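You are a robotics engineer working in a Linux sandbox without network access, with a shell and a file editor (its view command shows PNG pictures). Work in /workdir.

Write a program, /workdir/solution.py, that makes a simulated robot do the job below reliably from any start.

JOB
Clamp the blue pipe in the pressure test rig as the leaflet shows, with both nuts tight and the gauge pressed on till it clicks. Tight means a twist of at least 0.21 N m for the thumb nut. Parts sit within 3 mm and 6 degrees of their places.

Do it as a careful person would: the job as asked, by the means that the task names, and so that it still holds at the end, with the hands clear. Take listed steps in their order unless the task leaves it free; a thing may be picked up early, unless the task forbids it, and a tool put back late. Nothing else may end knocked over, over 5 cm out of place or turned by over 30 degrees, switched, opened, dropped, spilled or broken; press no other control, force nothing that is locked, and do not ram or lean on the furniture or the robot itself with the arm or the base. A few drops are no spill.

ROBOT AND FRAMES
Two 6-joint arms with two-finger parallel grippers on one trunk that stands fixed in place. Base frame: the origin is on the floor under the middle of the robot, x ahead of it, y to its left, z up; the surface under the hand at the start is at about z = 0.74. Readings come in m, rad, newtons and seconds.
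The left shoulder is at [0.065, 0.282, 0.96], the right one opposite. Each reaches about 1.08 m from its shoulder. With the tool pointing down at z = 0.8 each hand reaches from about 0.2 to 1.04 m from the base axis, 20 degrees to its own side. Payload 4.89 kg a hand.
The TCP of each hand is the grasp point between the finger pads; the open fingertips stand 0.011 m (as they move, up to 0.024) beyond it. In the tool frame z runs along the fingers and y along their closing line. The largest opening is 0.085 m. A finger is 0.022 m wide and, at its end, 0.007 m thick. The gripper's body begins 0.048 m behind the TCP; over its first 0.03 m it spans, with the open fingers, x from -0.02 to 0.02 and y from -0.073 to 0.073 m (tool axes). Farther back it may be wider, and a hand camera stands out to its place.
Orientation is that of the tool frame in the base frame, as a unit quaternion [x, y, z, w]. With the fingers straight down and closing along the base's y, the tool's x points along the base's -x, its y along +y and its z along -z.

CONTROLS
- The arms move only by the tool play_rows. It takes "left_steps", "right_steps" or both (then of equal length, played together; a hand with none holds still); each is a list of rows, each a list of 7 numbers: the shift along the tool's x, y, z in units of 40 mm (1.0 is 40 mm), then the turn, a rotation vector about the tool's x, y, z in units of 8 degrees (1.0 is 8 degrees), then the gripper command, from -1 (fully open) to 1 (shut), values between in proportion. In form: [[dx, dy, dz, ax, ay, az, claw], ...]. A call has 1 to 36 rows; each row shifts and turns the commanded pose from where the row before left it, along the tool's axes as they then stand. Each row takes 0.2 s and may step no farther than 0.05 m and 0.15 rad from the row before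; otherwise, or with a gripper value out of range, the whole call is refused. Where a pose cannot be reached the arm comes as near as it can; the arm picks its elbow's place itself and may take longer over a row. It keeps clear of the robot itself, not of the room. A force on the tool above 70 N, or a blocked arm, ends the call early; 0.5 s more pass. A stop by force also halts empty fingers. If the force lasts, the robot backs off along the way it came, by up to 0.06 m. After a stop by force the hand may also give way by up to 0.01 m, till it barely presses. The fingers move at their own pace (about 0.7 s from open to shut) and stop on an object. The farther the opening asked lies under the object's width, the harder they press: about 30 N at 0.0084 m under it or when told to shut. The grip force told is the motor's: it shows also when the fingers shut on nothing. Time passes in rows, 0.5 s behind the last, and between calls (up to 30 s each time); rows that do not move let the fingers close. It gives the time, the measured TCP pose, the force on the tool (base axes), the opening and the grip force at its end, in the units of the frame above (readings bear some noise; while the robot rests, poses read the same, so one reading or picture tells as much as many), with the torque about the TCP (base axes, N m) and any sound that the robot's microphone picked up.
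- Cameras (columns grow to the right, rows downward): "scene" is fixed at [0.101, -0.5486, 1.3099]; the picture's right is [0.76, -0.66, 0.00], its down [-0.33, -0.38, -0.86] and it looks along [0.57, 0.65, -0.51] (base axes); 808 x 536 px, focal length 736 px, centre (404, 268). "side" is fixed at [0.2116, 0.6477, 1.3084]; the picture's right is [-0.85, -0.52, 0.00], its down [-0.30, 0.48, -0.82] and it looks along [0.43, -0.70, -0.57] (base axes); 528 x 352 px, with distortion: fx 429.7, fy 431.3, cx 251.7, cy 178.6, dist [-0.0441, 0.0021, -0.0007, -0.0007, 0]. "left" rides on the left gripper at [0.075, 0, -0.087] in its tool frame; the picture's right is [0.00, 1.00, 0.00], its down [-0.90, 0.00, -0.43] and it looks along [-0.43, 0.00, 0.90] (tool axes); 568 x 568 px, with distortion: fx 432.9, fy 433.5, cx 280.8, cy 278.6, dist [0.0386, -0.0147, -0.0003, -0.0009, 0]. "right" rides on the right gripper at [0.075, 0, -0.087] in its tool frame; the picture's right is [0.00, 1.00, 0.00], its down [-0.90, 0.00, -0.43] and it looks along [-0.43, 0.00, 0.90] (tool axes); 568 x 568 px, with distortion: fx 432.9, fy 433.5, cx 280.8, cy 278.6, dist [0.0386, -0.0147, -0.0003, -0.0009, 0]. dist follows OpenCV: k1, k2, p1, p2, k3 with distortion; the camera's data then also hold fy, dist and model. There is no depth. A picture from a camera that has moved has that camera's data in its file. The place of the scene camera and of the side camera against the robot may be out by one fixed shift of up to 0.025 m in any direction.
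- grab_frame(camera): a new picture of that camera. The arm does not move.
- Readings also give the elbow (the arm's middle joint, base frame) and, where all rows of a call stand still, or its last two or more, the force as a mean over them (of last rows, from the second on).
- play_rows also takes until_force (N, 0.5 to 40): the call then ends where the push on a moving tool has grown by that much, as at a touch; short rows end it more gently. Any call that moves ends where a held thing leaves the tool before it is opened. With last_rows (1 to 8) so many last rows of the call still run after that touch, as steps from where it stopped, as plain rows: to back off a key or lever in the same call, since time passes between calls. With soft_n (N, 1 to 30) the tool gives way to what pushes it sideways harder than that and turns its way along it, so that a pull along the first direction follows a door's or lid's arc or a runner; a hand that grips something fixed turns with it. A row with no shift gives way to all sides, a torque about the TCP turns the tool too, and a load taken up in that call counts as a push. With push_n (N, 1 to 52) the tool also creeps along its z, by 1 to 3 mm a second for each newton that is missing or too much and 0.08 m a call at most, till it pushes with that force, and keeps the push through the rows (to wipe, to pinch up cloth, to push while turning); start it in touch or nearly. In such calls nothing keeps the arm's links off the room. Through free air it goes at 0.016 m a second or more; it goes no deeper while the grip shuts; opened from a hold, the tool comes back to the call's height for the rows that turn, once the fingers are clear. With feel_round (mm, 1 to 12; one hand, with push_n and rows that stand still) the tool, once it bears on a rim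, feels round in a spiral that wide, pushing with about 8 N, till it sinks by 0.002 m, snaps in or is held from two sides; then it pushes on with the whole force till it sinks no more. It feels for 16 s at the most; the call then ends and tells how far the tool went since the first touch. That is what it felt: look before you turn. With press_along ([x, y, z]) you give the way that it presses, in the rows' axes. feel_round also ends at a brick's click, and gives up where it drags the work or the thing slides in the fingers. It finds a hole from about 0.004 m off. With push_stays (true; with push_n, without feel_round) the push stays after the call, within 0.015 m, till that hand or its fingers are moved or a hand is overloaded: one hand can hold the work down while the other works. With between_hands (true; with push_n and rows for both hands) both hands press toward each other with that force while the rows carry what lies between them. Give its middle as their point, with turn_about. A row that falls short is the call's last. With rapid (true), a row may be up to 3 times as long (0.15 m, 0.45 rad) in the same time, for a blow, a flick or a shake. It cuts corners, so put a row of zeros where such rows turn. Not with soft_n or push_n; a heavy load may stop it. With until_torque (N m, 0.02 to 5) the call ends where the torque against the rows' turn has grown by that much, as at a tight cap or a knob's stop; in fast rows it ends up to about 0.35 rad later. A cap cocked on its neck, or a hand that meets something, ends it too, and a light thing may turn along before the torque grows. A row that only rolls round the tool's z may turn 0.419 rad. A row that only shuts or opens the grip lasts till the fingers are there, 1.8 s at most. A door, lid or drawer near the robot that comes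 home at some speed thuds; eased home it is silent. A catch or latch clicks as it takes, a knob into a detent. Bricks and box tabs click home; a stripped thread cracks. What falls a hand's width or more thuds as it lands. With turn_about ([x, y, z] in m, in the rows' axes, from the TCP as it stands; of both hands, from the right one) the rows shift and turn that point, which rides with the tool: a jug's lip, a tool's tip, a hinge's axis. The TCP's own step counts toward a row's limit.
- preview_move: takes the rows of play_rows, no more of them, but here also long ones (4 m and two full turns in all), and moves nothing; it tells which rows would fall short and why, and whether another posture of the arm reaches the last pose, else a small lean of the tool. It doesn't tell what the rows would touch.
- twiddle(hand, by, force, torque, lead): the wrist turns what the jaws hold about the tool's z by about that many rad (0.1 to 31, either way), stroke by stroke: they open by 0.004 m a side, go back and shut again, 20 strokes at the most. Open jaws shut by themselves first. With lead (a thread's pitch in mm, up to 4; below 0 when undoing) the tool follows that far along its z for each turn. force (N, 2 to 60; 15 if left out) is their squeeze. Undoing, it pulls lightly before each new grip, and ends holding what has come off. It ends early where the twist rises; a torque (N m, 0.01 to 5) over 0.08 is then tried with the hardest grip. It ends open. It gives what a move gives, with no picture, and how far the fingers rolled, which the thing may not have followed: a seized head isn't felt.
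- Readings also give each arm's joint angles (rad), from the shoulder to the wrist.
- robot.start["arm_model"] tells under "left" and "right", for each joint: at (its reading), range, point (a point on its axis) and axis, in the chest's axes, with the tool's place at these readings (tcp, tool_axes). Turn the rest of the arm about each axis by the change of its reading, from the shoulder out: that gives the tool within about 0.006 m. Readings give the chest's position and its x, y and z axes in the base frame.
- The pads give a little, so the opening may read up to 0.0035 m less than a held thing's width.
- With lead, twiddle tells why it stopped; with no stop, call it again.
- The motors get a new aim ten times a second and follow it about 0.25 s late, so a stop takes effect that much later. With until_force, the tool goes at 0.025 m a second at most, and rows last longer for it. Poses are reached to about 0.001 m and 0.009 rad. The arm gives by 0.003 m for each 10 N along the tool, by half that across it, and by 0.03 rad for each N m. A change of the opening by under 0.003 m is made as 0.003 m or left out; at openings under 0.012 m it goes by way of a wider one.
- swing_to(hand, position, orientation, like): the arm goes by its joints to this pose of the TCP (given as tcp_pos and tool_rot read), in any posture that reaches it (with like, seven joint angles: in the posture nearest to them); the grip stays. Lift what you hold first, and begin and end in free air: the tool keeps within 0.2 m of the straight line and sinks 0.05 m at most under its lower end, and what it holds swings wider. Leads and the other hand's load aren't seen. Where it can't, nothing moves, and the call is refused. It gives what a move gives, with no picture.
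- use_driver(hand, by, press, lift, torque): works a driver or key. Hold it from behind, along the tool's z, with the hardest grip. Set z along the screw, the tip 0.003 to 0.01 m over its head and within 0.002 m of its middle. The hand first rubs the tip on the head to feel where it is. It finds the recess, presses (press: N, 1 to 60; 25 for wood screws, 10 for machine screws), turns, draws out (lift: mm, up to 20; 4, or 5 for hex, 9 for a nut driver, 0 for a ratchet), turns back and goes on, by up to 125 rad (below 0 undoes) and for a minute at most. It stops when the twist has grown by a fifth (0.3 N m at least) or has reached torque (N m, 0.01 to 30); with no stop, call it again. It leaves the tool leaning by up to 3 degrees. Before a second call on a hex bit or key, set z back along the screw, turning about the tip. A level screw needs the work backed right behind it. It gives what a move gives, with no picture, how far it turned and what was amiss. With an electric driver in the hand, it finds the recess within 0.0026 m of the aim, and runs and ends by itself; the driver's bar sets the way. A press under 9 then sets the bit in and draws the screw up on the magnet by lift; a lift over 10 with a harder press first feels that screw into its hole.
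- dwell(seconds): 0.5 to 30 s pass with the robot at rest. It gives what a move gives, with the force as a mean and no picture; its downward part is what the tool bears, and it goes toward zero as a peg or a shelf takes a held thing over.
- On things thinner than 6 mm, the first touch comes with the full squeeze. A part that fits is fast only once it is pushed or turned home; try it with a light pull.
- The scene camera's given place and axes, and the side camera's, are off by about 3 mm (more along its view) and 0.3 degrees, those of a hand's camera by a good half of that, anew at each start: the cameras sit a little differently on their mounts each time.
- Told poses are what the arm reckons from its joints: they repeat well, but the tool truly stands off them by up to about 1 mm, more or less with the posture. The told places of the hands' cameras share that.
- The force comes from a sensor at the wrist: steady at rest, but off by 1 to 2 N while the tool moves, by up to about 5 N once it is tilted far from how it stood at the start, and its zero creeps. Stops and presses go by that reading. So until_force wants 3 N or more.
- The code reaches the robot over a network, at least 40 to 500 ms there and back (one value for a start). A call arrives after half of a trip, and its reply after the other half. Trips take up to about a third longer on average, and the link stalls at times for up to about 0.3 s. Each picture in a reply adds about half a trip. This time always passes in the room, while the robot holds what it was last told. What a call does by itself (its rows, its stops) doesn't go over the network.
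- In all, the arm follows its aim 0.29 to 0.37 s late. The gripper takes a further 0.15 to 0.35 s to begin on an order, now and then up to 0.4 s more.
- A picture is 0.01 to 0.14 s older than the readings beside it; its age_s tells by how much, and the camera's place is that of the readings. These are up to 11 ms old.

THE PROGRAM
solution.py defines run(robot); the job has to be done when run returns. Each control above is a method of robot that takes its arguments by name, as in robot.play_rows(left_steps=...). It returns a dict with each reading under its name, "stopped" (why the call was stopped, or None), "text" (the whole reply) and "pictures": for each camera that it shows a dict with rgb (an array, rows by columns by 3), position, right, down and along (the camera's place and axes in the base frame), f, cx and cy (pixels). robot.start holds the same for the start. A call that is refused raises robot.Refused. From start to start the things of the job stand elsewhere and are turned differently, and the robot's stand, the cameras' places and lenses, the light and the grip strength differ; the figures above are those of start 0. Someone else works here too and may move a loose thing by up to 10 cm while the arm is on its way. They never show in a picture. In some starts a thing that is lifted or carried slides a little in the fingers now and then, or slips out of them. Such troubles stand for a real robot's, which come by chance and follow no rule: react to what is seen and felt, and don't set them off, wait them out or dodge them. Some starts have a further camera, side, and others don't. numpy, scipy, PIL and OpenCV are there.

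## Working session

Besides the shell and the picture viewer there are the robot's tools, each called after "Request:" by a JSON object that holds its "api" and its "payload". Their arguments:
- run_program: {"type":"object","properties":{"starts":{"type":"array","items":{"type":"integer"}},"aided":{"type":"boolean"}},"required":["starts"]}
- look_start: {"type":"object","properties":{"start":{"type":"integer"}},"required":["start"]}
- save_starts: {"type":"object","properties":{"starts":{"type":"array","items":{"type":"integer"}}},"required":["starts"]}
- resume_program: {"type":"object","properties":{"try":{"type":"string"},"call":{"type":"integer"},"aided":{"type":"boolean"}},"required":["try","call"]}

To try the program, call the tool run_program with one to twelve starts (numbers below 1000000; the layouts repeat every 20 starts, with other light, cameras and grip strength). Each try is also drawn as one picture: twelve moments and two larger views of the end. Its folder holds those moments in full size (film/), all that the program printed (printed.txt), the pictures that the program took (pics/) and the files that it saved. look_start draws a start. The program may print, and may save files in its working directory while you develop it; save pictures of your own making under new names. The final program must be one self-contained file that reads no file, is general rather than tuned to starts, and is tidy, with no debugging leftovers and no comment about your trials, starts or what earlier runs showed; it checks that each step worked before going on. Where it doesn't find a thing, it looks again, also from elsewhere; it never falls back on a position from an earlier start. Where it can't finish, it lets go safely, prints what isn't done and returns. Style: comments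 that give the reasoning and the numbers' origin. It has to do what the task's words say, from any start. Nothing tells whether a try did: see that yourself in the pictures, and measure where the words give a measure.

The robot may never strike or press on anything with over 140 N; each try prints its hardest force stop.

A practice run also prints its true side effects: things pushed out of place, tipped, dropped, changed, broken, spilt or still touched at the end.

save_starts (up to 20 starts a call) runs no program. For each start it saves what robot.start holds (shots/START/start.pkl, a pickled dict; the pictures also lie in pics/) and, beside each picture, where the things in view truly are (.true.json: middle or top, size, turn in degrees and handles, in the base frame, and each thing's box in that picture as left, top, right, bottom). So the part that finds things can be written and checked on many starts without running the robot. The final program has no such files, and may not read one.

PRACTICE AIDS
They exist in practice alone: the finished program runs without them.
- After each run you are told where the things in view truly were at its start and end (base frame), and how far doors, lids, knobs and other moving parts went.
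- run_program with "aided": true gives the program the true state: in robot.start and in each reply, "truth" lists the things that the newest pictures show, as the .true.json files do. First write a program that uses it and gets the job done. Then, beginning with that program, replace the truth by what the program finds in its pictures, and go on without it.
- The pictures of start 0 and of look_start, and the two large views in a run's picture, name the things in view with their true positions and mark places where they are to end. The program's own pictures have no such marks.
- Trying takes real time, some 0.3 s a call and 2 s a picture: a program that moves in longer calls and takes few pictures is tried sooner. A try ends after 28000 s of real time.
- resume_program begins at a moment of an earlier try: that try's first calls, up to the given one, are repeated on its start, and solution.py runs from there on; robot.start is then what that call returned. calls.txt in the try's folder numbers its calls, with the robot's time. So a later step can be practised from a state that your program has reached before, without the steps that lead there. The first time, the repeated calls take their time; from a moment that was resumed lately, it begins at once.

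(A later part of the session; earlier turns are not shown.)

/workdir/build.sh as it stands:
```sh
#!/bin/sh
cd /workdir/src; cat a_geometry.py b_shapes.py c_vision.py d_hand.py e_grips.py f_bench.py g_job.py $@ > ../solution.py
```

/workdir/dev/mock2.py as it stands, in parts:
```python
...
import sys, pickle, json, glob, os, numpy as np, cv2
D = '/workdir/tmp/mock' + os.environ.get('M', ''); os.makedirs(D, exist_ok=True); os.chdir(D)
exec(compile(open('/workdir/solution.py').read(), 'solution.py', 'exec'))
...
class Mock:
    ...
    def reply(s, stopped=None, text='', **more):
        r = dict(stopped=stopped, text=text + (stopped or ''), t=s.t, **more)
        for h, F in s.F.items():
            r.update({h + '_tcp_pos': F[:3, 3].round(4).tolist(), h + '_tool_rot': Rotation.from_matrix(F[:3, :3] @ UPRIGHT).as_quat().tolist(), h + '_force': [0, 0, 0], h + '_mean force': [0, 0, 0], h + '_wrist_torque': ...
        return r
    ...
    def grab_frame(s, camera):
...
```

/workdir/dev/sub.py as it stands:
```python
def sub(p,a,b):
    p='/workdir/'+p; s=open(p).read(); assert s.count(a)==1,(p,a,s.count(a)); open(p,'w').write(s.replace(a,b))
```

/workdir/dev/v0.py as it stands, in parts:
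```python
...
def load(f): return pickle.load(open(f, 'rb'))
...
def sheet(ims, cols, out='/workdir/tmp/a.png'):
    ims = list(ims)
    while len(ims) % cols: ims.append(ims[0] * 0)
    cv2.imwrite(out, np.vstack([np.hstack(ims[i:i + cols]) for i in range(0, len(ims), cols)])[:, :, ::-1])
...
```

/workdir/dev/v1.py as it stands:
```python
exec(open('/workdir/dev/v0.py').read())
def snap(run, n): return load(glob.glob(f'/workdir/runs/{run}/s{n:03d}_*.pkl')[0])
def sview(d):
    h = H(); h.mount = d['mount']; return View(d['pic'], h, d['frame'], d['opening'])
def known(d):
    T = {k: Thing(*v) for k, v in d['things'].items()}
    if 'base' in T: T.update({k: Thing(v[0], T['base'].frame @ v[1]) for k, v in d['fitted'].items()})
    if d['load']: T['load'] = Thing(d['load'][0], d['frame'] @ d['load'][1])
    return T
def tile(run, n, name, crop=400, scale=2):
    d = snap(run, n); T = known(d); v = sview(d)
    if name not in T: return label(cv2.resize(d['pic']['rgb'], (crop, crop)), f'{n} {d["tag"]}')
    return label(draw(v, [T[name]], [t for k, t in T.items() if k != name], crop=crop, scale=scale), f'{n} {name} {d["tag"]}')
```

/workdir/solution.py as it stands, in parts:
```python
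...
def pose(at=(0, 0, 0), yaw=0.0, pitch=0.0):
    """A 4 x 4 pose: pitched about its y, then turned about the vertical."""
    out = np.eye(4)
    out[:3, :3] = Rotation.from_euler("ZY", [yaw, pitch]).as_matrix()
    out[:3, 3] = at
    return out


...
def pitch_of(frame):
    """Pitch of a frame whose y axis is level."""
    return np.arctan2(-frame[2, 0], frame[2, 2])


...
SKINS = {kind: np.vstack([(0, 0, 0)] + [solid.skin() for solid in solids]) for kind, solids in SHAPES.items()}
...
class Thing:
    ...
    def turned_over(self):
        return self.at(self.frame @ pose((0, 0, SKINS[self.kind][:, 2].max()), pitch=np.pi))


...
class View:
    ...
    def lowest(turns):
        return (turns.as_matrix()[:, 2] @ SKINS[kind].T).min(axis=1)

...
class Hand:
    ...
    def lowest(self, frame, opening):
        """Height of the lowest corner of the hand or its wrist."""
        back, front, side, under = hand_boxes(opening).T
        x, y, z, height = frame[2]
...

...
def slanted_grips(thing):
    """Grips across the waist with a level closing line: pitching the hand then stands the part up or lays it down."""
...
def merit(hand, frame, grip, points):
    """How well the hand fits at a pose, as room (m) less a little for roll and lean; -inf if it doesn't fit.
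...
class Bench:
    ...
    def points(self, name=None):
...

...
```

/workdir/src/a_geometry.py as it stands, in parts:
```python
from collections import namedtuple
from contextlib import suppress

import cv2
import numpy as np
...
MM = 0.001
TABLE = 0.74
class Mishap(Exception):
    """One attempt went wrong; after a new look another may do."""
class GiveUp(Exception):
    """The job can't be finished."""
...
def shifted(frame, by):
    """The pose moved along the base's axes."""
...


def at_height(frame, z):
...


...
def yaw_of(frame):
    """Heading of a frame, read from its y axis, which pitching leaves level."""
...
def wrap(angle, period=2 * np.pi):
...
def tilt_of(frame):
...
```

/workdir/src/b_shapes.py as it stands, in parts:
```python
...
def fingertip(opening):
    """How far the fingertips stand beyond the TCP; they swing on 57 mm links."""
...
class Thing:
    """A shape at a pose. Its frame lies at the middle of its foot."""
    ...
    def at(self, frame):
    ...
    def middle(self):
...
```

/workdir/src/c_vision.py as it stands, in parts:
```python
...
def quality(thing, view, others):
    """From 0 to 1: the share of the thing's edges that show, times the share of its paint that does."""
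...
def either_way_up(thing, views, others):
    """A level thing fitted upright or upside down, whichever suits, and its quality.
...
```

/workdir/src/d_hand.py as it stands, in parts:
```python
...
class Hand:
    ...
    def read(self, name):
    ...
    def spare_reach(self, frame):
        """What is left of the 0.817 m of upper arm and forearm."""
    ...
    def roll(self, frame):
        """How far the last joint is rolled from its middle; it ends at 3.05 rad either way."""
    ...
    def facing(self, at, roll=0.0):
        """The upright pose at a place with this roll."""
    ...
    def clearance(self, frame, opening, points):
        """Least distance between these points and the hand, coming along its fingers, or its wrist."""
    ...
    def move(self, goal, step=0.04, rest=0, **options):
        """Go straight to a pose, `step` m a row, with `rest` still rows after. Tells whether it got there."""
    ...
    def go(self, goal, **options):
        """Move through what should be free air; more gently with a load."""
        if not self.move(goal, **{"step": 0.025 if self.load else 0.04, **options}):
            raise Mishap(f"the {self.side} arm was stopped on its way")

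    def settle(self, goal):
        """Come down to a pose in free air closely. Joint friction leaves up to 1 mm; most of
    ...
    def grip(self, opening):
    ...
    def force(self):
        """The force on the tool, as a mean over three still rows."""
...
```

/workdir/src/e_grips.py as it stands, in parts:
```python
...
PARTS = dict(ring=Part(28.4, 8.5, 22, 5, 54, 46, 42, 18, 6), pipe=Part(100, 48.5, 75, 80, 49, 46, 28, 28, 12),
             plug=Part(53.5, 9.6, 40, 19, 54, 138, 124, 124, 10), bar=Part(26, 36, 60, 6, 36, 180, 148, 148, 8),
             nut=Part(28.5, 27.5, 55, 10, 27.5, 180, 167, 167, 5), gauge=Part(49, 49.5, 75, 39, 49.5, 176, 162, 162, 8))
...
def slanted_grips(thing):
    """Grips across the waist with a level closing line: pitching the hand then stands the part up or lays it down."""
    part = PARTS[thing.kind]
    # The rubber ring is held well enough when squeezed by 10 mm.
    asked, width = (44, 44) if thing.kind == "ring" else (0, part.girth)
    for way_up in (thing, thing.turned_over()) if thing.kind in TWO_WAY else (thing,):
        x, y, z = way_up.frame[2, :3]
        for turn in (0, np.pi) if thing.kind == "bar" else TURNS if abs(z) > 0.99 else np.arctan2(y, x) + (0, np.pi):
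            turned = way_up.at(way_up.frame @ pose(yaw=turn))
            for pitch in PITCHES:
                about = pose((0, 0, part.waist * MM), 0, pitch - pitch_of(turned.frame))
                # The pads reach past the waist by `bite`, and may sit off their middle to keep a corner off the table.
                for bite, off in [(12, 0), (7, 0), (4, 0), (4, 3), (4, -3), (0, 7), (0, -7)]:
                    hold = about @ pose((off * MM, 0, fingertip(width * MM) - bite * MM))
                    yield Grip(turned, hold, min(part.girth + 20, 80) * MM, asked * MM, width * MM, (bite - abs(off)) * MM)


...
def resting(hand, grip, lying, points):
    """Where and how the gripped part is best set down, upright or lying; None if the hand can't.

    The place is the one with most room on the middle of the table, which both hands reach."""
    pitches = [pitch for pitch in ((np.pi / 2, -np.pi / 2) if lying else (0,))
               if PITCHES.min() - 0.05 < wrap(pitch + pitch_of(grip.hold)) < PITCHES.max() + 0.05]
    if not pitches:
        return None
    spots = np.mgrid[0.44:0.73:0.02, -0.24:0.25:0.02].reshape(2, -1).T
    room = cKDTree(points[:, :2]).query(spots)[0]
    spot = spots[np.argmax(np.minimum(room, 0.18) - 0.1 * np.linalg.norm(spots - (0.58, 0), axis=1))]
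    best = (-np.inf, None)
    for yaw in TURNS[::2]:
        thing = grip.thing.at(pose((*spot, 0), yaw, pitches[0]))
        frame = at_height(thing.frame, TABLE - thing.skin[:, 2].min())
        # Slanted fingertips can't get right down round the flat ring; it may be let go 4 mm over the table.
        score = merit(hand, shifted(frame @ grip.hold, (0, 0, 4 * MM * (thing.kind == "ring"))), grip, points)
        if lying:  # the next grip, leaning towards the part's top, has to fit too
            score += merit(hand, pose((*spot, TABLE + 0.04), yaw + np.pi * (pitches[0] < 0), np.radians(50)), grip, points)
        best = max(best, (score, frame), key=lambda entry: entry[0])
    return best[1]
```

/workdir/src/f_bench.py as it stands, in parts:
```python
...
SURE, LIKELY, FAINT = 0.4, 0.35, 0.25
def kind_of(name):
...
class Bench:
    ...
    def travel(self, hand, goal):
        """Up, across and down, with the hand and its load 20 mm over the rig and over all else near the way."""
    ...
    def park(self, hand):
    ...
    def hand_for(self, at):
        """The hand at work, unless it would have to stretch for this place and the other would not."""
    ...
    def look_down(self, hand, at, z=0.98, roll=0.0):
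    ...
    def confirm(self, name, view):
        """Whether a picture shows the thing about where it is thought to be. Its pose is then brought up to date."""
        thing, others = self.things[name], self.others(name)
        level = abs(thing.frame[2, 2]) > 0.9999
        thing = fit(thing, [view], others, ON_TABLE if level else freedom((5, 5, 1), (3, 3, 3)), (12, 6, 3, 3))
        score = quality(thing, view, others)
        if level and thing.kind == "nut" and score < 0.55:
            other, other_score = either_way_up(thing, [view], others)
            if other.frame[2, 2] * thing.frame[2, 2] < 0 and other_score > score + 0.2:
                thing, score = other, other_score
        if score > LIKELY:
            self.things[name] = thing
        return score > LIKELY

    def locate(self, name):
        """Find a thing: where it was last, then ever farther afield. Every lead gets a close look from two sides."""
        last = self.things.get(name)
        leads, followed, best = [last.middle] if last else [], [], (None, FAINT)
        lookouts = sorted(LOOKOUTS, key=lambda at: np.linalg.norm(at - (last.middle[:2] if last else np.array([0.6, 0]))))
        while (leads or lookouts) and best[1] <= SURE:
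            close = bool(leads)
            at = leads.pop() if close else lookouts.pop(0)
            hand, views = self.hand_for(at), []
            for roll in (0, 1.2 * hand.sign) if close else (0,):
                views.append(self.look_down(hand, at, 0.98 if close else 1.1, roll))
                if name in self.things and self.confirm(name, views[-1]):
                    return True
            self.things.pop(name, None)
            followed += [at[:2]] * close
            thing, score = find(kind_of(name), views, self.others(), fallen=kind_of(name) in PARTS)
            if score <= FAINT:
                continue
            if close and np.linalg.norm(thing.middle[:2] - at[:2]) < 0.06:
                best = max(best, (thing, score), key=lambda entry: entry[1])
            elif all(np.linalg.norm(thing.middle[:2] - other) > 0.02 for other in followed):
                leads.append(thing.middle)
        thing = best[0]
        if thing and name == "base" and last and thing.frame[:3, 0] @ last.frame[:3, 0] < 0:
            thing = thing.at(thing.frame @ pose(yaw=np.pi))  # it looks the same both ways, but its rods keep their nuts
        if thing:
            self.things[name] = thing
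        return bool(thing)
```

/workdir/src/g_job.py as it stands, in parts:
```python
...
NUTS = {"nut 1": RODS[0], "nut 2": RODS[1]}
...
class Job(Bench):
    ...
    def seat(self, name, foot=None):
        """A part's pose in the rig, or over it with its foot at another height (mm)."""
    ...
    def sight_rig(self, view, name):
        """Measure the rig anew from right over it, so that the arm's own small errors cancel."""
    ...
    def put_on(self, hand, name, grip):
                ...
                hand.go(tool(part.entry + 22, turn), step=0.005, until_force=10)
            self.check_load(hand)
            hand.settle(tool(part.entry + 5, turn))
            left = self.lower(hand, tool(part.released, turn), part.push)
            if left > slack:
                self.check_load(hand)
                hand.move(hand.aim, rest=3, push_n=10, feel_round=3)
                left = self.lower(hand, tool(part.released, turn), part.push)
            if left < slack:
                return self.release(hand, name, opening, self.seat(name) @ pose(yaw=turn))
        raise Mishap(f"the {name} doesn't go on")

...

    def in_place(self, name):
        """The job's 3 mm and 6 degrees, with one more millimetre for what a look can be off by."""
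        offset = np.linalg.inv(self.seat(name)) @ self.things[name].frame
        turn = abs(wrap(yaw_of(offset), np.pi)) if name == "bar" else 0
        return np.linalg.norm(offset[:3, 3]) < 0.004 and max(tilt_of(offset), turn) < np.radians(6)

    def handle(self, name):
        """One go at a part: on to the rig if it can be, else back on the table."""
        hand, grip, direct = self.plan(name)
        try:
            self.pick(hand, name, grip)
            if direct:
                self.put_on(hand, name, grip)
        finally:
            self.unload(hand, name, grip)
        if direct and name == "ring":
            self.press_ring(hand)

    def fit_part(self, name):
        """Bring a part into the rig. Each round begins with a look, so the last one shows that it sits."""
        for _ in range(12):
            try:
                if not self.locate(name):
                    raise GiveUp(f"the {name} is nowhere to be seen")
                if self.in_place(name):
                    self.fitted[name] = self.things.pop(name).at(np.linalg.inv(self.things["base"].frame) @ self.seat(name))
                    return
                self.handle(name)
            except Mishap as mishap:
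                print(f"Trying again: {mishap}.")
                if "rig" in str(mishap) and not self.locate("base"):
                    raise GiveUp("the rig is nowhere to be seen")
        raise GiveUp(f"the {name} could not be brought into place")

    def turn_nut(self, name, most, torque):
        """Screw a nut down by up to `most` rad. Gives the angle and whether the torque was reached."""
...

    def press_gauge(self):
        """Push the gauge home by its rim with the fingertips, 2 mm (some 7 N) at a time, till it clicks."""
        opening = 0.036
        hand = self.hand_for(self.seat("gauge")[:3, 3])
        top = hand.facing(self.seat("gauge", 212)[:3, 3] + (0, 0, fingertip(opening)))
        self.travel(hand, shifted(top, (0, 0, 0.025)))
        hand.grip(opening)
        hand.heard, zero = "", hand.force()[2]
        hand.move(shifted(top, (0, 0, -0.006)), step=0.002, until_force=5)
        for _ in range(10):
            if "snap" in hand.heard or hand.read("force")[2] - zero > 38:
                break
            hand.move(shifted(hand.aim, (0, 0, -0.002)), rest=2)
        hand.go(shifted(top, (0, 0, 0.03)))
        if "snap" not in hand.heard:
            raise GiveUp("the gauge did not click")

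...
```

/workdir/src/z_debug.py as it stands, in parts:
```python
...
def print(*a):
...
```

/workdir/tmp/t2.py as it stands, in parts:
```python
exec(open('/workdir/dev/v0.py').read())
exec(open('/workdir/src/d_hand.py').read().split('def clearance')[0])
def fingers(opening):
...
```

```bash
cd /workdir; python3 - <<'E'
exec(open('/workdir/dev/v1.py').read())
R='017_start0'
for n in (87,88,89,90,91,92):
    d=snap(R,n); T=known(d)
    print(n,d['tag'],[ (t['name'],t['centre'],t['foot_top_z'],t.get('tilt')) for t in d['truth'] if t['name'] in('pressure gauge','end plug','water pipe','clamp bar')], (T.get('load') or T.get('gauge')).frame[:3,3].round(4))
print([t for t in d['truth'] if t['name']=='pressure gauge'])
sheet([tile(R,89,'gauge'),tile(R,90,'load'),tile(R,91,'load'),tile(R,92,'gauge'),tile(R,52,'nut 2'),tile(R,53,'nut 2')],3)
E
```

```text
87 look_down-locate [('water pipe', [0.544, 0.098, 0.823], [0.768, 0.878], 0), ('end plug', [0.543, 0.098, 0.891], [0.864, 0.918], 2), ('clamp bar', [0.544, 0.098, 0.897], [0.883, 0.912], 8), ('pressure gauge', [0.479, -0.12, 0.765], [0.74, 0.79], 0)] [ 0.48 -0.12  0.74]
88 check-pick [('water pipe', [0.544, 0.098, 0.823], [0.768, 0.878], 0), ('end plug', [0.543, 0.098, 0.891], [0.864, 0.918], 2), ('clamp bar', [0.544, 0.098, 0.897], [0.883, 0.912], 8), ('pressure gauge', [0.479, -0.12, 0.765], [0.74, 0.79], 0)] [ 0.48 -0.12  0.74]
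89 check-pick [('water pipe', [0.544, 0.098, 0.823], [0.768, 0.878], 0), ('end plug', [0.543, 0.098, 0.891], [0.864, 0.918], 2), ('clamp bar', [0.544, 0.098, 0.897], [0.883, 0.912], 8), ('pressure gauge', [0.479, -0.12, 0.765], [0.74, 0.79], 0)] [ 0.48 -0.12  0.74]
90 check_load-put_on [('water pipe', [0.544, 0.098, 0.823], [0.768, 0.878], 0), ('end plug', [0.543, 0.098, 0.891], [0.864, 0.918], 2), ('clamp bar', [0.544, 0.098, 0.897], [0.883, 0.912], 8), ('pressure gauge', [0.568, 0.115, 0.97], [0.945, 0.995], 0)] [0.57 0.11 0.94]
91 check_load-put_on [('water pipe', [0.544, 0.098, 0.823], [0.768, 0.878], 0), ('end plug', [0.543, 0.098, 0.891], [0.864, 0.918], 2), ('clamp bar', [0.544, 0.098, 0.897], [0.883, 0.912], 8), ('pressure gauge', [0.543, 0.097, 0.97], [0.945, 0.995], 0)] [0.54 0.1  0.95]
92 look_down-locate [('water pipe', [0.544, 0.098, 0.823], [0.768, 0.878], 0), ('end plug', [0.543, 0.098, 0.891], [0.864, 0.918], 2), ('clamp bar', [0.544, 0.098, 0.897], [0.883, 0.912], 8), ('pressure gauge', [0.546, 0.096, 0.929], [0.9, 0.957], 7)] [0.54 0.1  0.9 ]
[{'name': 'pressure gauge', 'centre': [0.546, 0.096, 0.929], 'size': [0.05, 0.05, 0.05], 'yaw': 97.0, 'tilt': 7, 'foot_top_z': [0.9, 0.957]}]
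```

View /workdir/tmp/a.png

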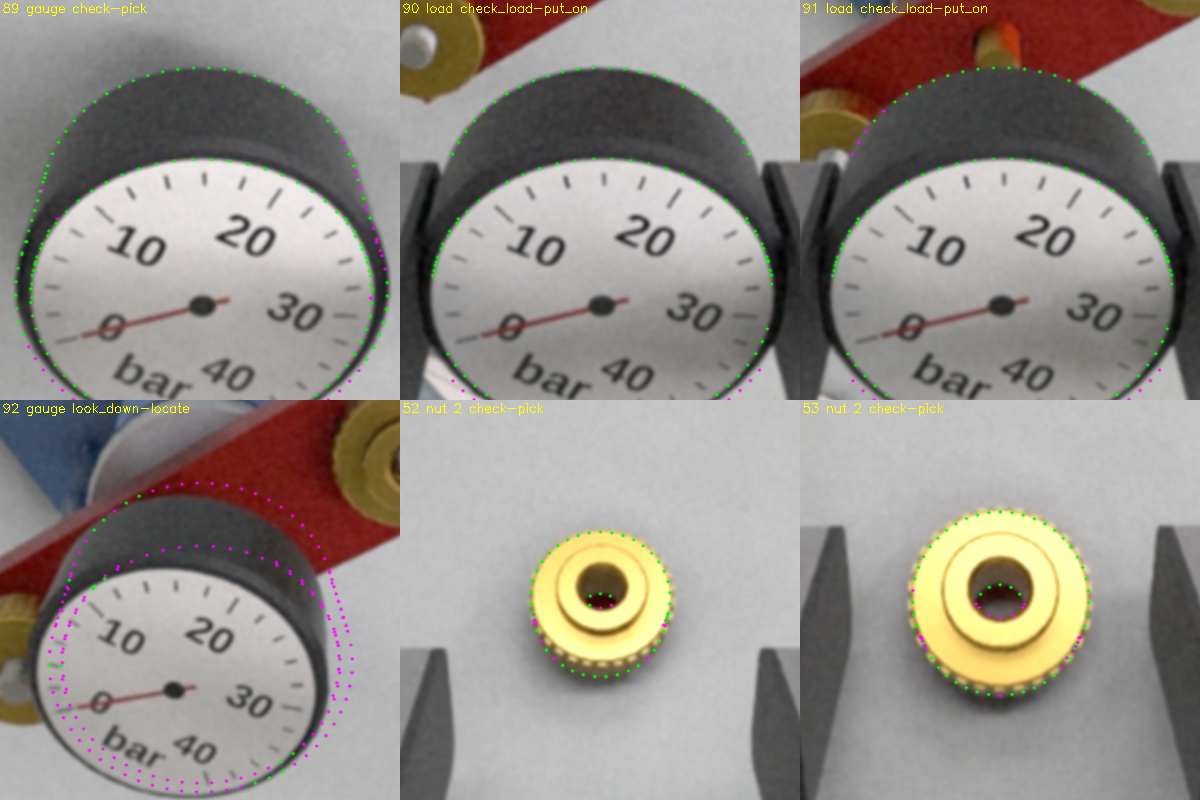

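```bash
cd /workdir; python3 - <<'E'
exec(open('dev/sub.py').read())
# hand
sub('src/d_hand.py','''        if not self.move(goal, **{"step": 0.025 if self.load else 0.04, **options}):
            raise Mishap(f"the {self.side} arm was stopped on its way")
''','''        while not self.move(goal, **{"step": 0.025 if self.load else 0.04, **options}):
            why = self.reply["stopped"] or "out of reach"
            # Fingertips that have pressed on something count to the robot as holding it.
            if self.load or "left the tool" not in why:
                raise Mishap(f"the {self.side} arm was stopped on its way ({why})")
''')
sub('src/e_grips.py','(4, -3), (0, 7), (0, -7)]','(4, -3), (2, 9), (2, -9)]')
sub('src/f_bench.py','''        score = quality(thing, view, others)
        if level and thing.kind == "nut" and score < 0.55:
            other, other_score = either_way_up(thing, [view], others)
            if other.frame[2, 2] * thing.frame[2, 2] < 0 and other_score > score + 0.2:
                thing, score = other, other_score
        if score > LIKELY:
            self.things[name] = thing
        return score > LIKELY
''','''        # A fallen thing turns its sides from the light, so less of it shows.
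        if quality(thing, view, others) < (LIKELY if level else FAINT):
            return False
        self.things[name] = thing
        return True
''')
sub('src/f_bench.py','''Every lead gets a close look from two sides."""
        last = self.things.get(name)
''','''Every lead gets a close look from three sides."""
        last = self.things.get(name)
        # It takes more than one picture to tell which way up a nut lies on the table.
        if last and last.kind == "nut" and last.middle[2] < TABLE + 0.1:
            del self.things[name]
''')
sub('src/f_bench.py','for roll in (0, 1.2 * hand.sign) if close else (0,):','for roll in (0, 1.4, -1.4) if close else (0,):')
sub('src/g_job.py','''            if left < slack:
                return''','''            if left < -4 * MM and grip.thing.kind == "nut":
                raise Mishap(f"{name} slides down the rod, so it is upside down")
            if left < slack:
                return''')
sub('src/g_job.py','''                if "rig" in str(mishap) and not self.locate("base"):
                    raise GiveUp("the rig is nowhere to be seen")
''','''                self.find_rig()
''')
E
grep -n "def fit_part" -A 20 src/g_job.py
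```

```text
217:    def fit_part(self, name):
218-        """Bring a part into the rig. Each round begins with a look, so the last one shows that it sits."""
219-        for _ in range(12):
220-            try:
221-                if not self.locate(name):
222-                    raise GiveUp(f"the {name} is nowhere to be seen")
223-                if self.in_place(name):
224-                    self.fitted[name] = self.things.pop(name).at(np.linalg.inv(self.things["base"].frame) @ self.seat(name))
225-                    return
226-                self.handle(name)
227-            except Mishap as mishap:
228-                print(f"Trying again: {mishap}.")
229-                self.find_rig()
230-        raise GiveUp(f"the {name} could not be brought into place")
231-
232-    def turn_nut(self, name, most, torque):
233-        """Screw a nut down by up to `most` rad. Gives the angle and whether the torque was reached."""
234-        nut = self.fitted[name]
235-        hand = self.hand_for(self.seat(name)[:3, 3])
236-        self.sight_rig(self.look_down(hand, self.seat(name)[:3, 3]), name)
237-        hand.grip(0.045)
```

```bash
cd /workdir; python3 - <<'E'
exec(open('dev/sub.py').read())
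s=open('src/g_job.py').read()
a=s.index('    def fit_part(self, name):'); b=s.index('    def turn_nut(')
s=s[:a]+'''    def sits(self, name):
        """Look for a part and tell whether it is in its place. From then on it counts as part of the rig."""
        if self.fitted.pop(name, None):
            self.things[name] = Thing(kind_of(name), self.seat(name))
        if not self.locate(name):
            raise GiveUp(f"the {name} is nowhere to be seen")
        offset = np.linalg.inv(self.seat(name)) @ self.things[name].frame
        turn = abs(wrap(yaw_of(offset), np.pi)) if name == "bar" else 0
        # The job's 3 mm and 6 degrees, with one more millimetre for what a look can be off by.
        if np.linalg.norm(offset[:3, 3]) < 0.004 and max(tilt_of(offset), turn) < np.radians(6):
            self.fitted[name] = self.things.pop(name).at(np.linalg.inv(self.things["base"].frame) @ self.seat(name))
        return name in self.fitted

    def fit_part(self, name):
        """Bring a part into the rig. Standing it up may take two goes, and handing it over one more."""
        for _ in range(6):
            if self.sits(name):
                return
            self.handle(name)
        raise GiveUp(f"the {name} could not be brought into place")

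'''+s[b:]
a=s.index('    def in_place(self, name):'); b=s.index('    def handle(')
s=s[:a]+s[b:]
a=s.index('    def press_gauge(self):')
s=s[:a].rstrip('\n')+'''
        raise GiveUp("the nuts don't come tight")

    def fit_gauge(self):
        """Set the gauge on the nipple and push it home with the fingertips, 2 mm (some 7 N) at a time, till it clicks."""
        def clicked():
            return any("snap" in hand.heard for hand in self.hands)

        self.fit_part("gauge")
        opening = 0.036  # the fingertips then bear on the rim
        hand = self.hand_for(self.seat("gauge")[:3, 3])
        top = hand.facing(self.seat("gauge", 212)[:3, 3] + (0, 0, fingertip(opening)))
        self.travel(hand, shifted(top, (0, 0, 0.025)))
        hand.grip(opening)
        zero = hand.force()[2]
        hand.move(shifted(top, (0, 0, -0.006)), step=0.002, until_force=5)
        for _ in range(12):
            # No push fit needs more than 30 N.
            if clicked() or hand.read("force")[2] - zero > 38:
                break
            hand.move(shifted(hand.aim, (0, 0, -0.002)), rest=2)
        hand.go(shifted(top, (0, 0, 0.03)))
        if not clicked():
            raise Mishap("the gauge did not click")
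        if not self.sits("gauge"):
            raise GiveUp("the gauge has clicked but doesn't sit in its place")

    def steps(self):
        """The leaflet's steps, in its order."""
        yield "find the parts", self.survey
        for name in ["ring", "pipe", "plug", "bar", "nut 1", "nut 2"]:
            yield f"fit the {name}", partial(self.fit_part, name)
        yield "tighten the nuts", self.tighten_nuts
        yield "press the gauge on", self.fit_gauge

    def persist(self, step):
        """Carry a step through its mishaps. After each, the rig may have been pushed, so it gets a look first."""
        for attempt in range(10):
            try:
                if attempt and "base" in self.things and not self.locate("base"):
                    raise GiveUp("the rig is nowhere to be seen")
                return step()
            except Mishap as mishap:
                print(f"Trying again: {mishap}.")
        raise GiveUp("ten tries went wrong")


def run(robot):
    job = Job(robot)
    steps = list(job.steps())
    try:
        while steps:
            job.persist(steps[0][1])
            steps.pop(0)
        print("The pipe is clamped, both nuts are tight and the gauge has clicked on.")
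    except GiveUp as trouble:
        print(f"Stopped: {trouble}. Not done: {', '.join(title for title, _ in steps)}.")
    for hand in job.hands:
        try:
            job.park(hand)
        except Mishap as mishap:
            print(f"Not parked: {mishap}.")
'''
open('src/g_job.py','w').write(s)
sub('src/a_geometry.py','from contextlib import suppress\n','from contextlib import suppress\nfrom functools import partial\n')
E
cat > dev/mkresume.py <<'E'
"""python3 dev/mkresume.py RUN SNAP FIRST_STEP LAST_STEP [extra.py] -> debug solution that starts from the state of that snapshot"""
import sys, pickle, glob, subprocess, numpy as np
run, n, a, b = sys.argv[1], int(sys.argv[2]), int(sys.argv[3]), int(sys.argv[4])
fs = sorted(glob.glob(f'/workdir/runs/{run}/s[0-9]*.pkl')); d = pickle.load(open([f for f in fs if f.split('/')[-1].startswith(f's{n:03d}_')][0], 'rb'))
mounts, base = {}, {}
for f in fs[:n + 1]:
    e = pickle.load(open(f, 'rb')); mounts[e['side']] = (e['mount'].tolist(), mounts.get(e['side'], (0, 0))[1] + ('use' in e['tag']))
L = lambda T: {k: (v[0], v[1].tolist()) for k, v in T.items()}
open('/workdir/src/z_state.py', 'w').write(f'''
_STATE = {dict(things=L(d['things']), fitted=L(d['fitted']), mounts=mounts, side=d['side'])!r}
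_jinit = Job.__init__
def _resume(job, robot):
    robot.start.setdefault("chest position", [0, 0, .96])
    robot.start.setdefault("arm_model", dict(left=dict(point=[[.065, .282, 0]]), right=dict(point=[[.065, -.282, 0]])))
    _jinit(job, robot)
    job.things = {{k: Thing(v[0], np.array(v[1])) for k, v in _STATE['things'].items()}}
    job.fitted = {{k: Thing(v[0], np.array(v[1])) for k, v in _STATE['fitted'].items()}}
    for h in job.hands:
        h.mount = np.array(_STATE['mounts'][h.side][0]); h.calibrated = _STATE['mounts'][h.side][1] >= 3
        if h.side == _STATE['side']: job.active = h
Job.__init__ = _resume
_steps = Job.steps
Job.steps = lambda job: list(_steps(job))[{a}:{b} + 1]
''')
subprocess.run(['/workdir/build.sh', 'z_debug.py', 'z_state.py'] + sys.argv[5:])
print(list(d['things']), list(d['fitted']), d['side'], {k: v[1] for k, v in mounts.items()})
E
./build.sh z_debug.py; (M=a python3 dev/mock2.py 0 nut:180 gauge:90 & M=b python3 dev/mock2.py 13 nut:90; wait); sed -n 255,262p runs/017_start0/log.txt | cut -c1-200; python3 -c "
import pickle; s=pickle.load(open('shots/0/start.pkl','rb')); print(s['arm_model']['left']['point'][0], s['arm_model']['right']['point'][0])"
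```

```text
The nut 1 fell out of the fingers.
Trying again: the right arm was stopped on its way (the held thing left the tool).
Stopped: the nut 1 lies where no hand can take it. Not done: fit the nut 1, fit the nut 2, tighten the nuts, press the gauge on.
turns cpu 30
start ['0', 'nut:180', 'gauge:90'] t 276 [18, 28, 124, 148, 0, 14, 0]
PLAN nut 1 right direct False thing tilt 0 hand [ 0.736  -0.311   0.7685] yaw -6 tilt 0.0 pitch -0 opening 0.055 room 0.035 bonus 0.016
The nut 1 fell out of the fingers.
PLAN nut 1 right direct False thing tilt 90 hand [ 0.7161 -0.2808  0.7658] yaw 1 tilt 0.0 pitch -0 opening 0.048 room 0.016 bonus 0.012
PLAN nut 1 left direct False thing tilt 90 hand [ 0.4641 -0.2     0.7682] yaw -180 tilt 36.0 pitch -36 opening 0.048 room 0.093 bonus 0.001
The pipe is clamped, both nuts are tight and the gauge has clicked on.
turns 1:34.0 2:39.0! 1:5.0! 1:0.0! 2:0.0! cpu 44
start ['13', 'nut:90'] t 578 [18, 28, 124, 148, 160, 160, 162]
      #193  300.9 r grip<look_down<locate [0.5447 0.0972 0.9798] yaw 36 tilt 0.2 F [-0.7, -0.7, 0.9] Tz -0.03 w 0.0852 0.1
   picture 47 look_down-locate
  CONFIRM base True q 0.91 [0.5446 0.0974 0.74  ] yaw 160 tilt 0.0 [-0.1  0.6  0. ]
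      #195  303.2 r move<go<travel [ 0.4178 -0.0925  0.9802] yaw 27 tilt 0.1 F [-0.6, 0.0, 1.3] Tz -0.04 w 0.0852 0.0
   picture 48 look_down-locate
  CONFIRM nut 2 False q 0.00 [ 0.4179 -0.0928  0.74  ] yaw -0 tilt 0.0 [0. 0. 0.]
      #197  306.2 r move<go<travel [ 0.4179 -0.0924  0.98  ] yaw -42 tilt 0.1 F [0.0, -0.1, 0.9] Tz -0.02 w 0.0852 0.0
   picture 49 look_down-locate
[0.06, 0.42, 0.0] [0.06, -0.42, 0.0]
```

```bash
cd /workdir; sed -i 's/\[\[.065, .282, 0\]\]/[[.06, .42, 0]]/; s/\[\[.065, -.282, 0\]\]/[[.06, -.42, 0]]/' dev/mkresume.py; grep -v "^      #" tmp/mocka/log.txt | tail -14 | cut -c1-200
```

```text
  CONFIRM nut 1 True q 0.92 [ 0.6381 -0.1089  0.74  ] yaw 11 tilt 0.0 [0.2 0.1 0. ]
   picture 42 check-pick
  CONFIRM nut 1 True q 0.93 [ 0.6381 -0.1089  0.74  ] yaw 10 tilt 0.0 [-0.  0.  0.]
The nut 1 fell out of the fingers.
Trying again: the right arm was stopped on its way (the held thing left the tool).
   picture 43 look_down-locate
  CONFIRM base True q 0.95 [0.544 0.098 0.74 ] yaw 160 tilt 0.0 [-0.1 -0.   0. ]
   picture 44 look_down-locate
   picture 45 look_down-locate
   picture 46 look_down-locate
  FIND nut q 0.90 [ 0.6082 -0.0789  0.7545] yaw 131 tilt 180.0 1s
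Stopped: the nut 1 lies where no hand can take it. Not done: fit the nut 1, fit the nut 2, tighten the nuts, press the gauge on.
turns cpu 30
start ['0', 'nut:180', 'gauge:90'] t 276 [18, 28, 124, 148, 0, 14, 0]
```

```bash
cd /workdir; cat > dev/p0.py <<'E'
import sys, pickle, glob, numpy as np
exec(compile(open('/workdir/solution.py').read().split('# ---- development only')[0], 'solution.py', 'exec'))
class R: start = pickle.load(open('/workdir/shots/0/start.pkl', 'rb'))
def job_from(f):
    d = pickle.load(open(f, 'rb')); j = Job(R)
    j.things = {k: Thing(*v) for k, v in d['things'].items()}; j.fitted = {k: Thing(*v) for k, v in d['fitted'].items()}
    return j, d
E
python3 - <<'E'
exec(open('/workdir/dev/p0.py').read())
j,d=job_from(sorted(glob.glob('/workdir/tmp/mocka/s046*'))[0])
t=Thing('nut',pose((.6082,-.0789,.74),1)).turned_over(); j.things['nut 1']=t
pts=j.points('nut 1')
from collections import Counter
C=Counter()
for g in slanted_grips(t):
    F=g.thing.frame@g.hold
    for h in j.hands:
        if h.lowest(F,g.width)>TABLE+MM: C[(h.side,round(np.degrees(pitch_of(F))),round(g.bonus*1e3),merit(h,F,g,pts)>-1)]+=1
print(sorted(C.items()))
print(SKINS['nut'][:,2].max(), t.frame)
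E
```

```text
[(('left', -42, -7, False), 24), (('left', -36, -7, False), 24), (('left', -30, -7, False), 24), (('left', -15, -7, False), 24), (('left', 0, -7, False), 48), (('left', 15, -7, False), 24), (('left', 30, -7, False), 24), (('left', 42, -7, False), 24), (('left', 48, -7, False), 24), (('left', 55, -7, False), 24), (('right', -42, -7, False), 24), (('right', -36, -7, False), 24), (('right', -30, -7, False), 24), (('right', -15, -7, False), 24), (('right', 0, -7, False), 48), (('right', 15, -7, False), 24), (('right', 30, -7, False), 24), (('right', 42, -7, False), 24), (('right', 48, -7, False), 24), (('right', 55, -7, False), 24)]
0.0145 [[-5.40302306e-01 -8.41470985e-01  6.61679489e-17  6.08200000e-01]
 [-8.41470985e-01  5.40302306e-01  1.03050475e-16 -7.89000000e-02]
 [-1.22464680e-16  0.00000000e+00 -1.00000000e+00  7.54500000e-01]
 [ 0.00000000e+00  0.00000000e+00  0.00000000e+00  1.00000000e+00]]
```

```bash
cd /workdir; python3 - <<'E'
exec(open('/workdir/dev/p0.py').read())
j,d=job_from(sorted(glob.glob('/workdir/tmp/mocka/s046*'))[0])
for k,t in j.things.items(): print(k,t.frame[:3,3].round(3))
t=Thing('nut',pose((.6082,-.0789,.74),1)).turned_over(); j.things['nut 1']=t
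pts=j.points('nut 1')
g=next(g for g in slanted_grips(t) if j.hands[1].lowest(g.thing.frame@g.hold,g.width)>TABLE+MM); F=g.thing.frame@g.hold; h=j.hands[1]
print(F.round(3), h.clearance(F,g.opening,pts), h.roll(F), h.spare_reach(F), merit(h,F,g,pts))
E
```

```text
base [ 0.638 -0.052  0.74 ]
bar [ 0.738 -0.234  0.74 ]
gauge [ 0.601 -0.35   0.74 ]
holder [ 0.71 -0.36  0.74]
nut 1 [ 0.41  -0.121  0.74 ]
nut 2 [0.515 0.019 0.74 ]
[[ 0.54  -0.841  0.     0.613]
 [ 0.841  0.54   0.    -0.071]
 [ 0.     0.     1.     0.766]
 [ 0.     0.     0.     1.   ]] 0.0 0.6422629089816969 0.2745597247952949 -inf
```

```bash
cd /workdir; sed -i "s|os.makedirs(D, exist_ok=True); os.chdir(D)|os.makedirs(D, exist_ok=True); os.chdir(D); [os.remove(f) for f in glob.glob('s*.pkl')]|" dev/mock2.py; python3 - <<'E'
exec(open('/workdir/dev/p0.py').read())
j,d=job_from(sorted(glob.glob('/workdir/tmp/mocka/s046_look*'))[0])
for k,t in j.things.items(): print(k,t.frame[:3,3].round(3))
t=Thing('nut',pose((.6082,-.0789,.74),1)).turned_over(); j.things['nut 1']=t
pts=j.points('nut 1')
from collections import Counter
C=Counter()
for g in slanted_grips(t):
    F=g.thing.frame@g.hold
    h=j.hands[1]
    if merit(h,F,g,pts)>-1: C[(round(np.degrees(pitch_of(F))),round(np.degrees(pitch_of(g.hold))),resting(h,g,True,pts) is not None)]+=1
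print(sorted(C.items()))
E
```

```text
base [0.544 0.098 0.74 ]
leaflet [ 0.859 -0.073  0.784]
gauge [ 0.768 -0.223  0.74 ]
holder [ 0.66 -0.26  0.74]
nut 2 [ 0.417 -0.093  0.74 ]
[((-42, 138, False), 15), ((-36, 144, False), 17), ((-30, 150, False), 17), ((-15, 165, False), 22), ((0, -180, False), 24), ((0, 180, False), 20), ((15, -165, False), 22), ((30, -150, False), 20), ((42, -138, False), 17), ((48, -132, False), 17), ((55, -125, False), 13)]
```

```bash
cd /workdir; python3 - <<'E'
exec(open('dev/sub.py').read())
sub('src/e_grips.py','''        # Slanted fingertips can't get right down round the flat ring; it may be let go 4 mm over the table.
        score = merit(hand, shifted(frame @ grip.hold, (0, 0, 4 * MM * (thing.kind == "ring"))), grip, points)
''','''        # Slanted fingertips can't get right down round a flat part; that may be let go 3 or 4 mm over the table.
        score = merit(hand, shifted(frame @ grip.hold, (0, 0, 4 * MM * (thing.kind in ("ring", "nut")))), grip, points)
''')
E
./build.sh z_debug.py; (M=a python3 dev/mock2.py 0 nut:180 gauge:90 & M=b python3 dev/mock2.py 3 nut:180 ring:90; wait); python3 dev/mkresume.py 017_start0 51 6 6; sed -n 266,270p runs/017_start0/log.txt | cut -c1-200; sed -n 200,203p runs/017_start0/calls.txt | cut -c1-200
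```

```text
The ring fell out of the fingers.
Trying again: the left arm was stopped on its way (the held thing left the tool).
PLAN ring left direct False thing tilt 90 hand [0.6698 0.2721 0.7777] yaw -41 tilt 36.0 pitch -36 opening 0.074 room 0.018 bonus -0.007
The nut 1 fell out of the fingers.
Trying again: the right arm was stopped on its way (the held thing left the tool).
PLAN nut 1 right direct False thing tilt 180 hand [ 0.7114 -0.2385  0.7659] yaw -3 tilt 48.0 pitch 48 opening 0.048 room 0.016 bonus -0.007
PLAN nut 1 left direct False thing tilt 90 hand [0.5194 0.1313 0.7659] yaw 30 tilt 48.0 pitch 48 opening 0.048 room 0.113 bonus 0.007
The pipe is clamped, both nuts are tight and the gauge has clicked on.
turns 1:34.0 2:39.0! 1:5.0! 1:0.0! 2:0.0! cpu 58
start ['3', 'nut:180', 'ring:90'] t 647 [18, 28, 124, 148, 160, 160, 162]
The nut 1 fell out of the fingers.
Trying again: the right arm was stopped on its way (the held thing left the tool).
PLAN nut 1 right direct False thing tilt 180 hand [ 0.6009 -0.0824  0.7669] yaw 26 tilt 42.0 pitch -42 opening 0.048 room 0.056 bonus -0.007
PLAN nut 1 right direct False thing tilt 90 hand [ 0.6908 -0.0616  0.7666] yaw -120 tilt 42.0 pitch -42 opening 0.048 room 0.063 bonus 0.007
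The gauge fell out of the fingers.
Trying again: the right arm was stopped on its way (the held thing left the tool).
PLAN gauge right direct False thing tilt 90 hand [ 0.7495 -0.1485  0.7709] yaw 76 tilt 48.0 pitch 48 opening 0.070 room 0.024 bonus 0.012
The pipe is clamped, both nuts are tight and the gauge has clicked on.
turns 1:34.0 2:39.0! 1:5.0! 1:0.0! 2:0.0! cpu 58
start ['0', 'nut:180', 'gauge:90'] t 635 [18, 28, 124, 148, 160, 160, 162]
['base', 'leaflet', 'gauge', 'holder'] ['ring', 'pipe', 'plug', 'bar', 'nut 1'] right {'left': 3, 'right': 3}
   picture 50 look_down-locate
      #201  313.3 r move<go<travel [ 0.3893 -0.0172  0.9803] yaw -33 tilt 0.0 F [-0.3, -0.5, 1.2] Tz -0.03 w 0.0852 0.0
   picture 51 look_down-locate
  FIND nut q 0.81 [ 0.39   -0.018   0.7545] yaw 142 tilt 180.0 1s
PLAN nut 2 right direct False thing tilt 180 hand [ 0.403  -0.0199  0.7658] yaw -8 tilt 48.0 pitch 48 opening 0.048 room 0.038 bonus -0.007
200 310.6 s grab_frame
201 313.3 s play_rows
202 313.4 s grab_frame
203 317.3 s play_rows
```

```bash
cd /workdir; cat > src/z_torque.py <<'E'

def _measure(job):
    for name in NUTS:
        hand = job.hand_for(job.seat(name)[:3, 3]); job.sight_rig(job.look_down(hand, job.seat(name)[:3, 3]), name); hand.grip(0.045)
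        goal = hand.facing(job.seat(name, 160 + PARTS["nut"].grip)[:3, 3], 0.6)
        hand.settle(shifted(goal, (0, 0, 0.02))); hand.go(at_height(hand.aim, goal[2, 3]), step=0.005, until_force=5)
        hand.force(); z = hand.read('wrist_torque')[2]; hand.grip(0); out = []
        for k in range(14):
            hand.move(hand.aim @ pose(yaw=-np.radians(0.5 if k < 8 else 2)), rest=2)
            T = hand.robot.grab_frame(camera=hand.side)['truth']; t = min([t for t in T if t['name'] == 'thumb nut'], key=lambda t: np.linalg.norm(np.array(t['centre'][:2]) - goal[:2, 3]))
            out.append(f"{hand.read('wrist_torque')[2] - z:.2f}/{t['yaw']:.0f}")
        print(name, hand.read('finger_force'), *out); hand.grip(0.045)
_steps2 = Job.steps
def _steps3(job):
    for s in _steps2(job):
        yield s
        if 'tighten' in s[0]: yield 'measure', partial(_measure, job)
Job.steps = _steps3
E
python3 dev/mkresume.py 017_start0 51 6 8 z_torque.py
```

```text
['base', 'leaflet', 'gauge', 'holder'] ['ring', 'pipe', 'plug', 'bar', 'nut 1'] right {'left': 3, 'right': 3}
```

Request:
{"api": "resume_program", "payload": {"try": "017_start0", "call": 202, "aided": true}}

```text
start 0: the program ran to its end; ended at 1249 s after 372 calls; force stops 0; side effects: none; picture: runs/018_start0/film.png
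truly, at the start (base frame, m): pipe test base middle [0.544, 0.098, 0.83], turned 160.0 degrees; seal ring middle [0.486, 0.263, 0.745], turned 151.0 degrees; water pipe middle [0.695, 0.104, 0.795], turned -138.0 degrees; end plug middle [0.688, 0.241, 0.766], turned -34.0 degrees; clamp bar middle [0.721, -0.089, 0.746], turned 105.0 degrees; thumb nut middle [0.417, -0.093, 0.747], turned 143.0 degrees; thumb nut middle [0.638, -0.109, 0.747], turned 129.0 degrees; pressure gauge middle [0.768, -0.223, 0.765], turned 143.0 degrees; gauge holder middle [0.66, -0.26, 0.751], turned -90.0 degrees; pellet jar middle [0.95, 0.45, 0.787], turned -89.0 degrees; leaflet middle [0.914, 0.06, 0.873], turned -91.0 degrees; retain box middle [0.93, 0.61, 0.777], turned -96.0 degrees
truly, at the end (base frame, m): pipe test base middle [0.544, 0.097, 0.83], turned 160.0 degrees; seal ring middle [0.543, 0.097, 0.763], turned 119.0 degrees; water pipe middle [0.544, 0.098, 0.823], turned -140.0 degrees; end plug middle [0.544, 0.098, 0.89], turned -52.0 degrees; clamp bar middle [0.543, 0.097, 0.894], turned -20.0 degrees; thumb nut middle [0.5, 0.114, 0.907], turned 42.0 degrees; thumb nut middle [0.588, 0.081, 0.907], turned 132.0 degrees; pressure gauge middle [0.544, 0.098, 0.925], turned -103.0 degrees
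PLAN nut 2 right direct False thing tilt 180 hand [ 0.3841 -0.0231  0.7669] yaw 42 tilt 42.0 pitch -42 opening 0.048 room 0.105 bonus -0.007
The nut 2 fell out of the fingers.
Trying again: the right arm was stopped on its way (stopped in row 1 (right hand): the held thing left the tool; the commanded pose is now the measured one).
PLAN nut 2 right direct False thing tilt 180 hand [ 0.3826 -0.0238  0.7669] yaw 30 tilt 42.0 pitch -42 opening 0.048 room 0.101 bonus -0.007
  LOWER nut left 3.1
nut 1 29.7 0.09/134 0.09/134 0.09/134 0.06/134 0.06/134 0.05/134 0.04/134 -0.01/134 0.06/134 0.17/134 0.26/134 0.28/133 0.39/133 0.30/132
nut 2 29.3 0.12/42 0.12/42 0.25/42 0.11/42 0.18/42 0.19/42 0.23/42 0.19/42 0.17/42 0.12/42 0.14/42 0.07/42 0.02/42 0.14/42
The gauge fell out of the fingers.
Trying again: the right arm was stopped on its way (stopped in row 1 (right hand): the held thing left the tool; the commanded pose is now the measured one).
PLAN gauge right direct False thing tilt 180 hand [ 0.793  -0.3173  0.765 ] yaw 3 tilt 36.0 pitch -36 opening 0.070 room 0.032 bonus 0.004
Trying again: the fingers met something on their way round the gauge.
PLAN gauge right direct False thing tilt 180 hand [ 0.7937 -0.3121  0.765 ] yaw -28 tilt 36.0 pitch -36 opening 0.070 room 0.015 bonus 0.004
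  SLID gauge [-9.3  0.   2.5] -15.0
  SLID gauge [  8.3   0.1 -10.9] 12.9
PLAN gauge right direct False thing tilt 90 hand [ 0.4476 -0.073   0.7715] yaw -60 tilt 36.0 pitch -36 opening 0.070 room 0.046 bonus 0.012
  SLID gauge [ 0.5 -0.  -1.1] -1.6
The pipe is clamped, both nuts are tight and the gauge has clicked on.
turns 1:34.0 2:38.3! 1:2.6! 1:1.3! 2:0.0! 1:0.0! 2:0.0! cpu 38
```

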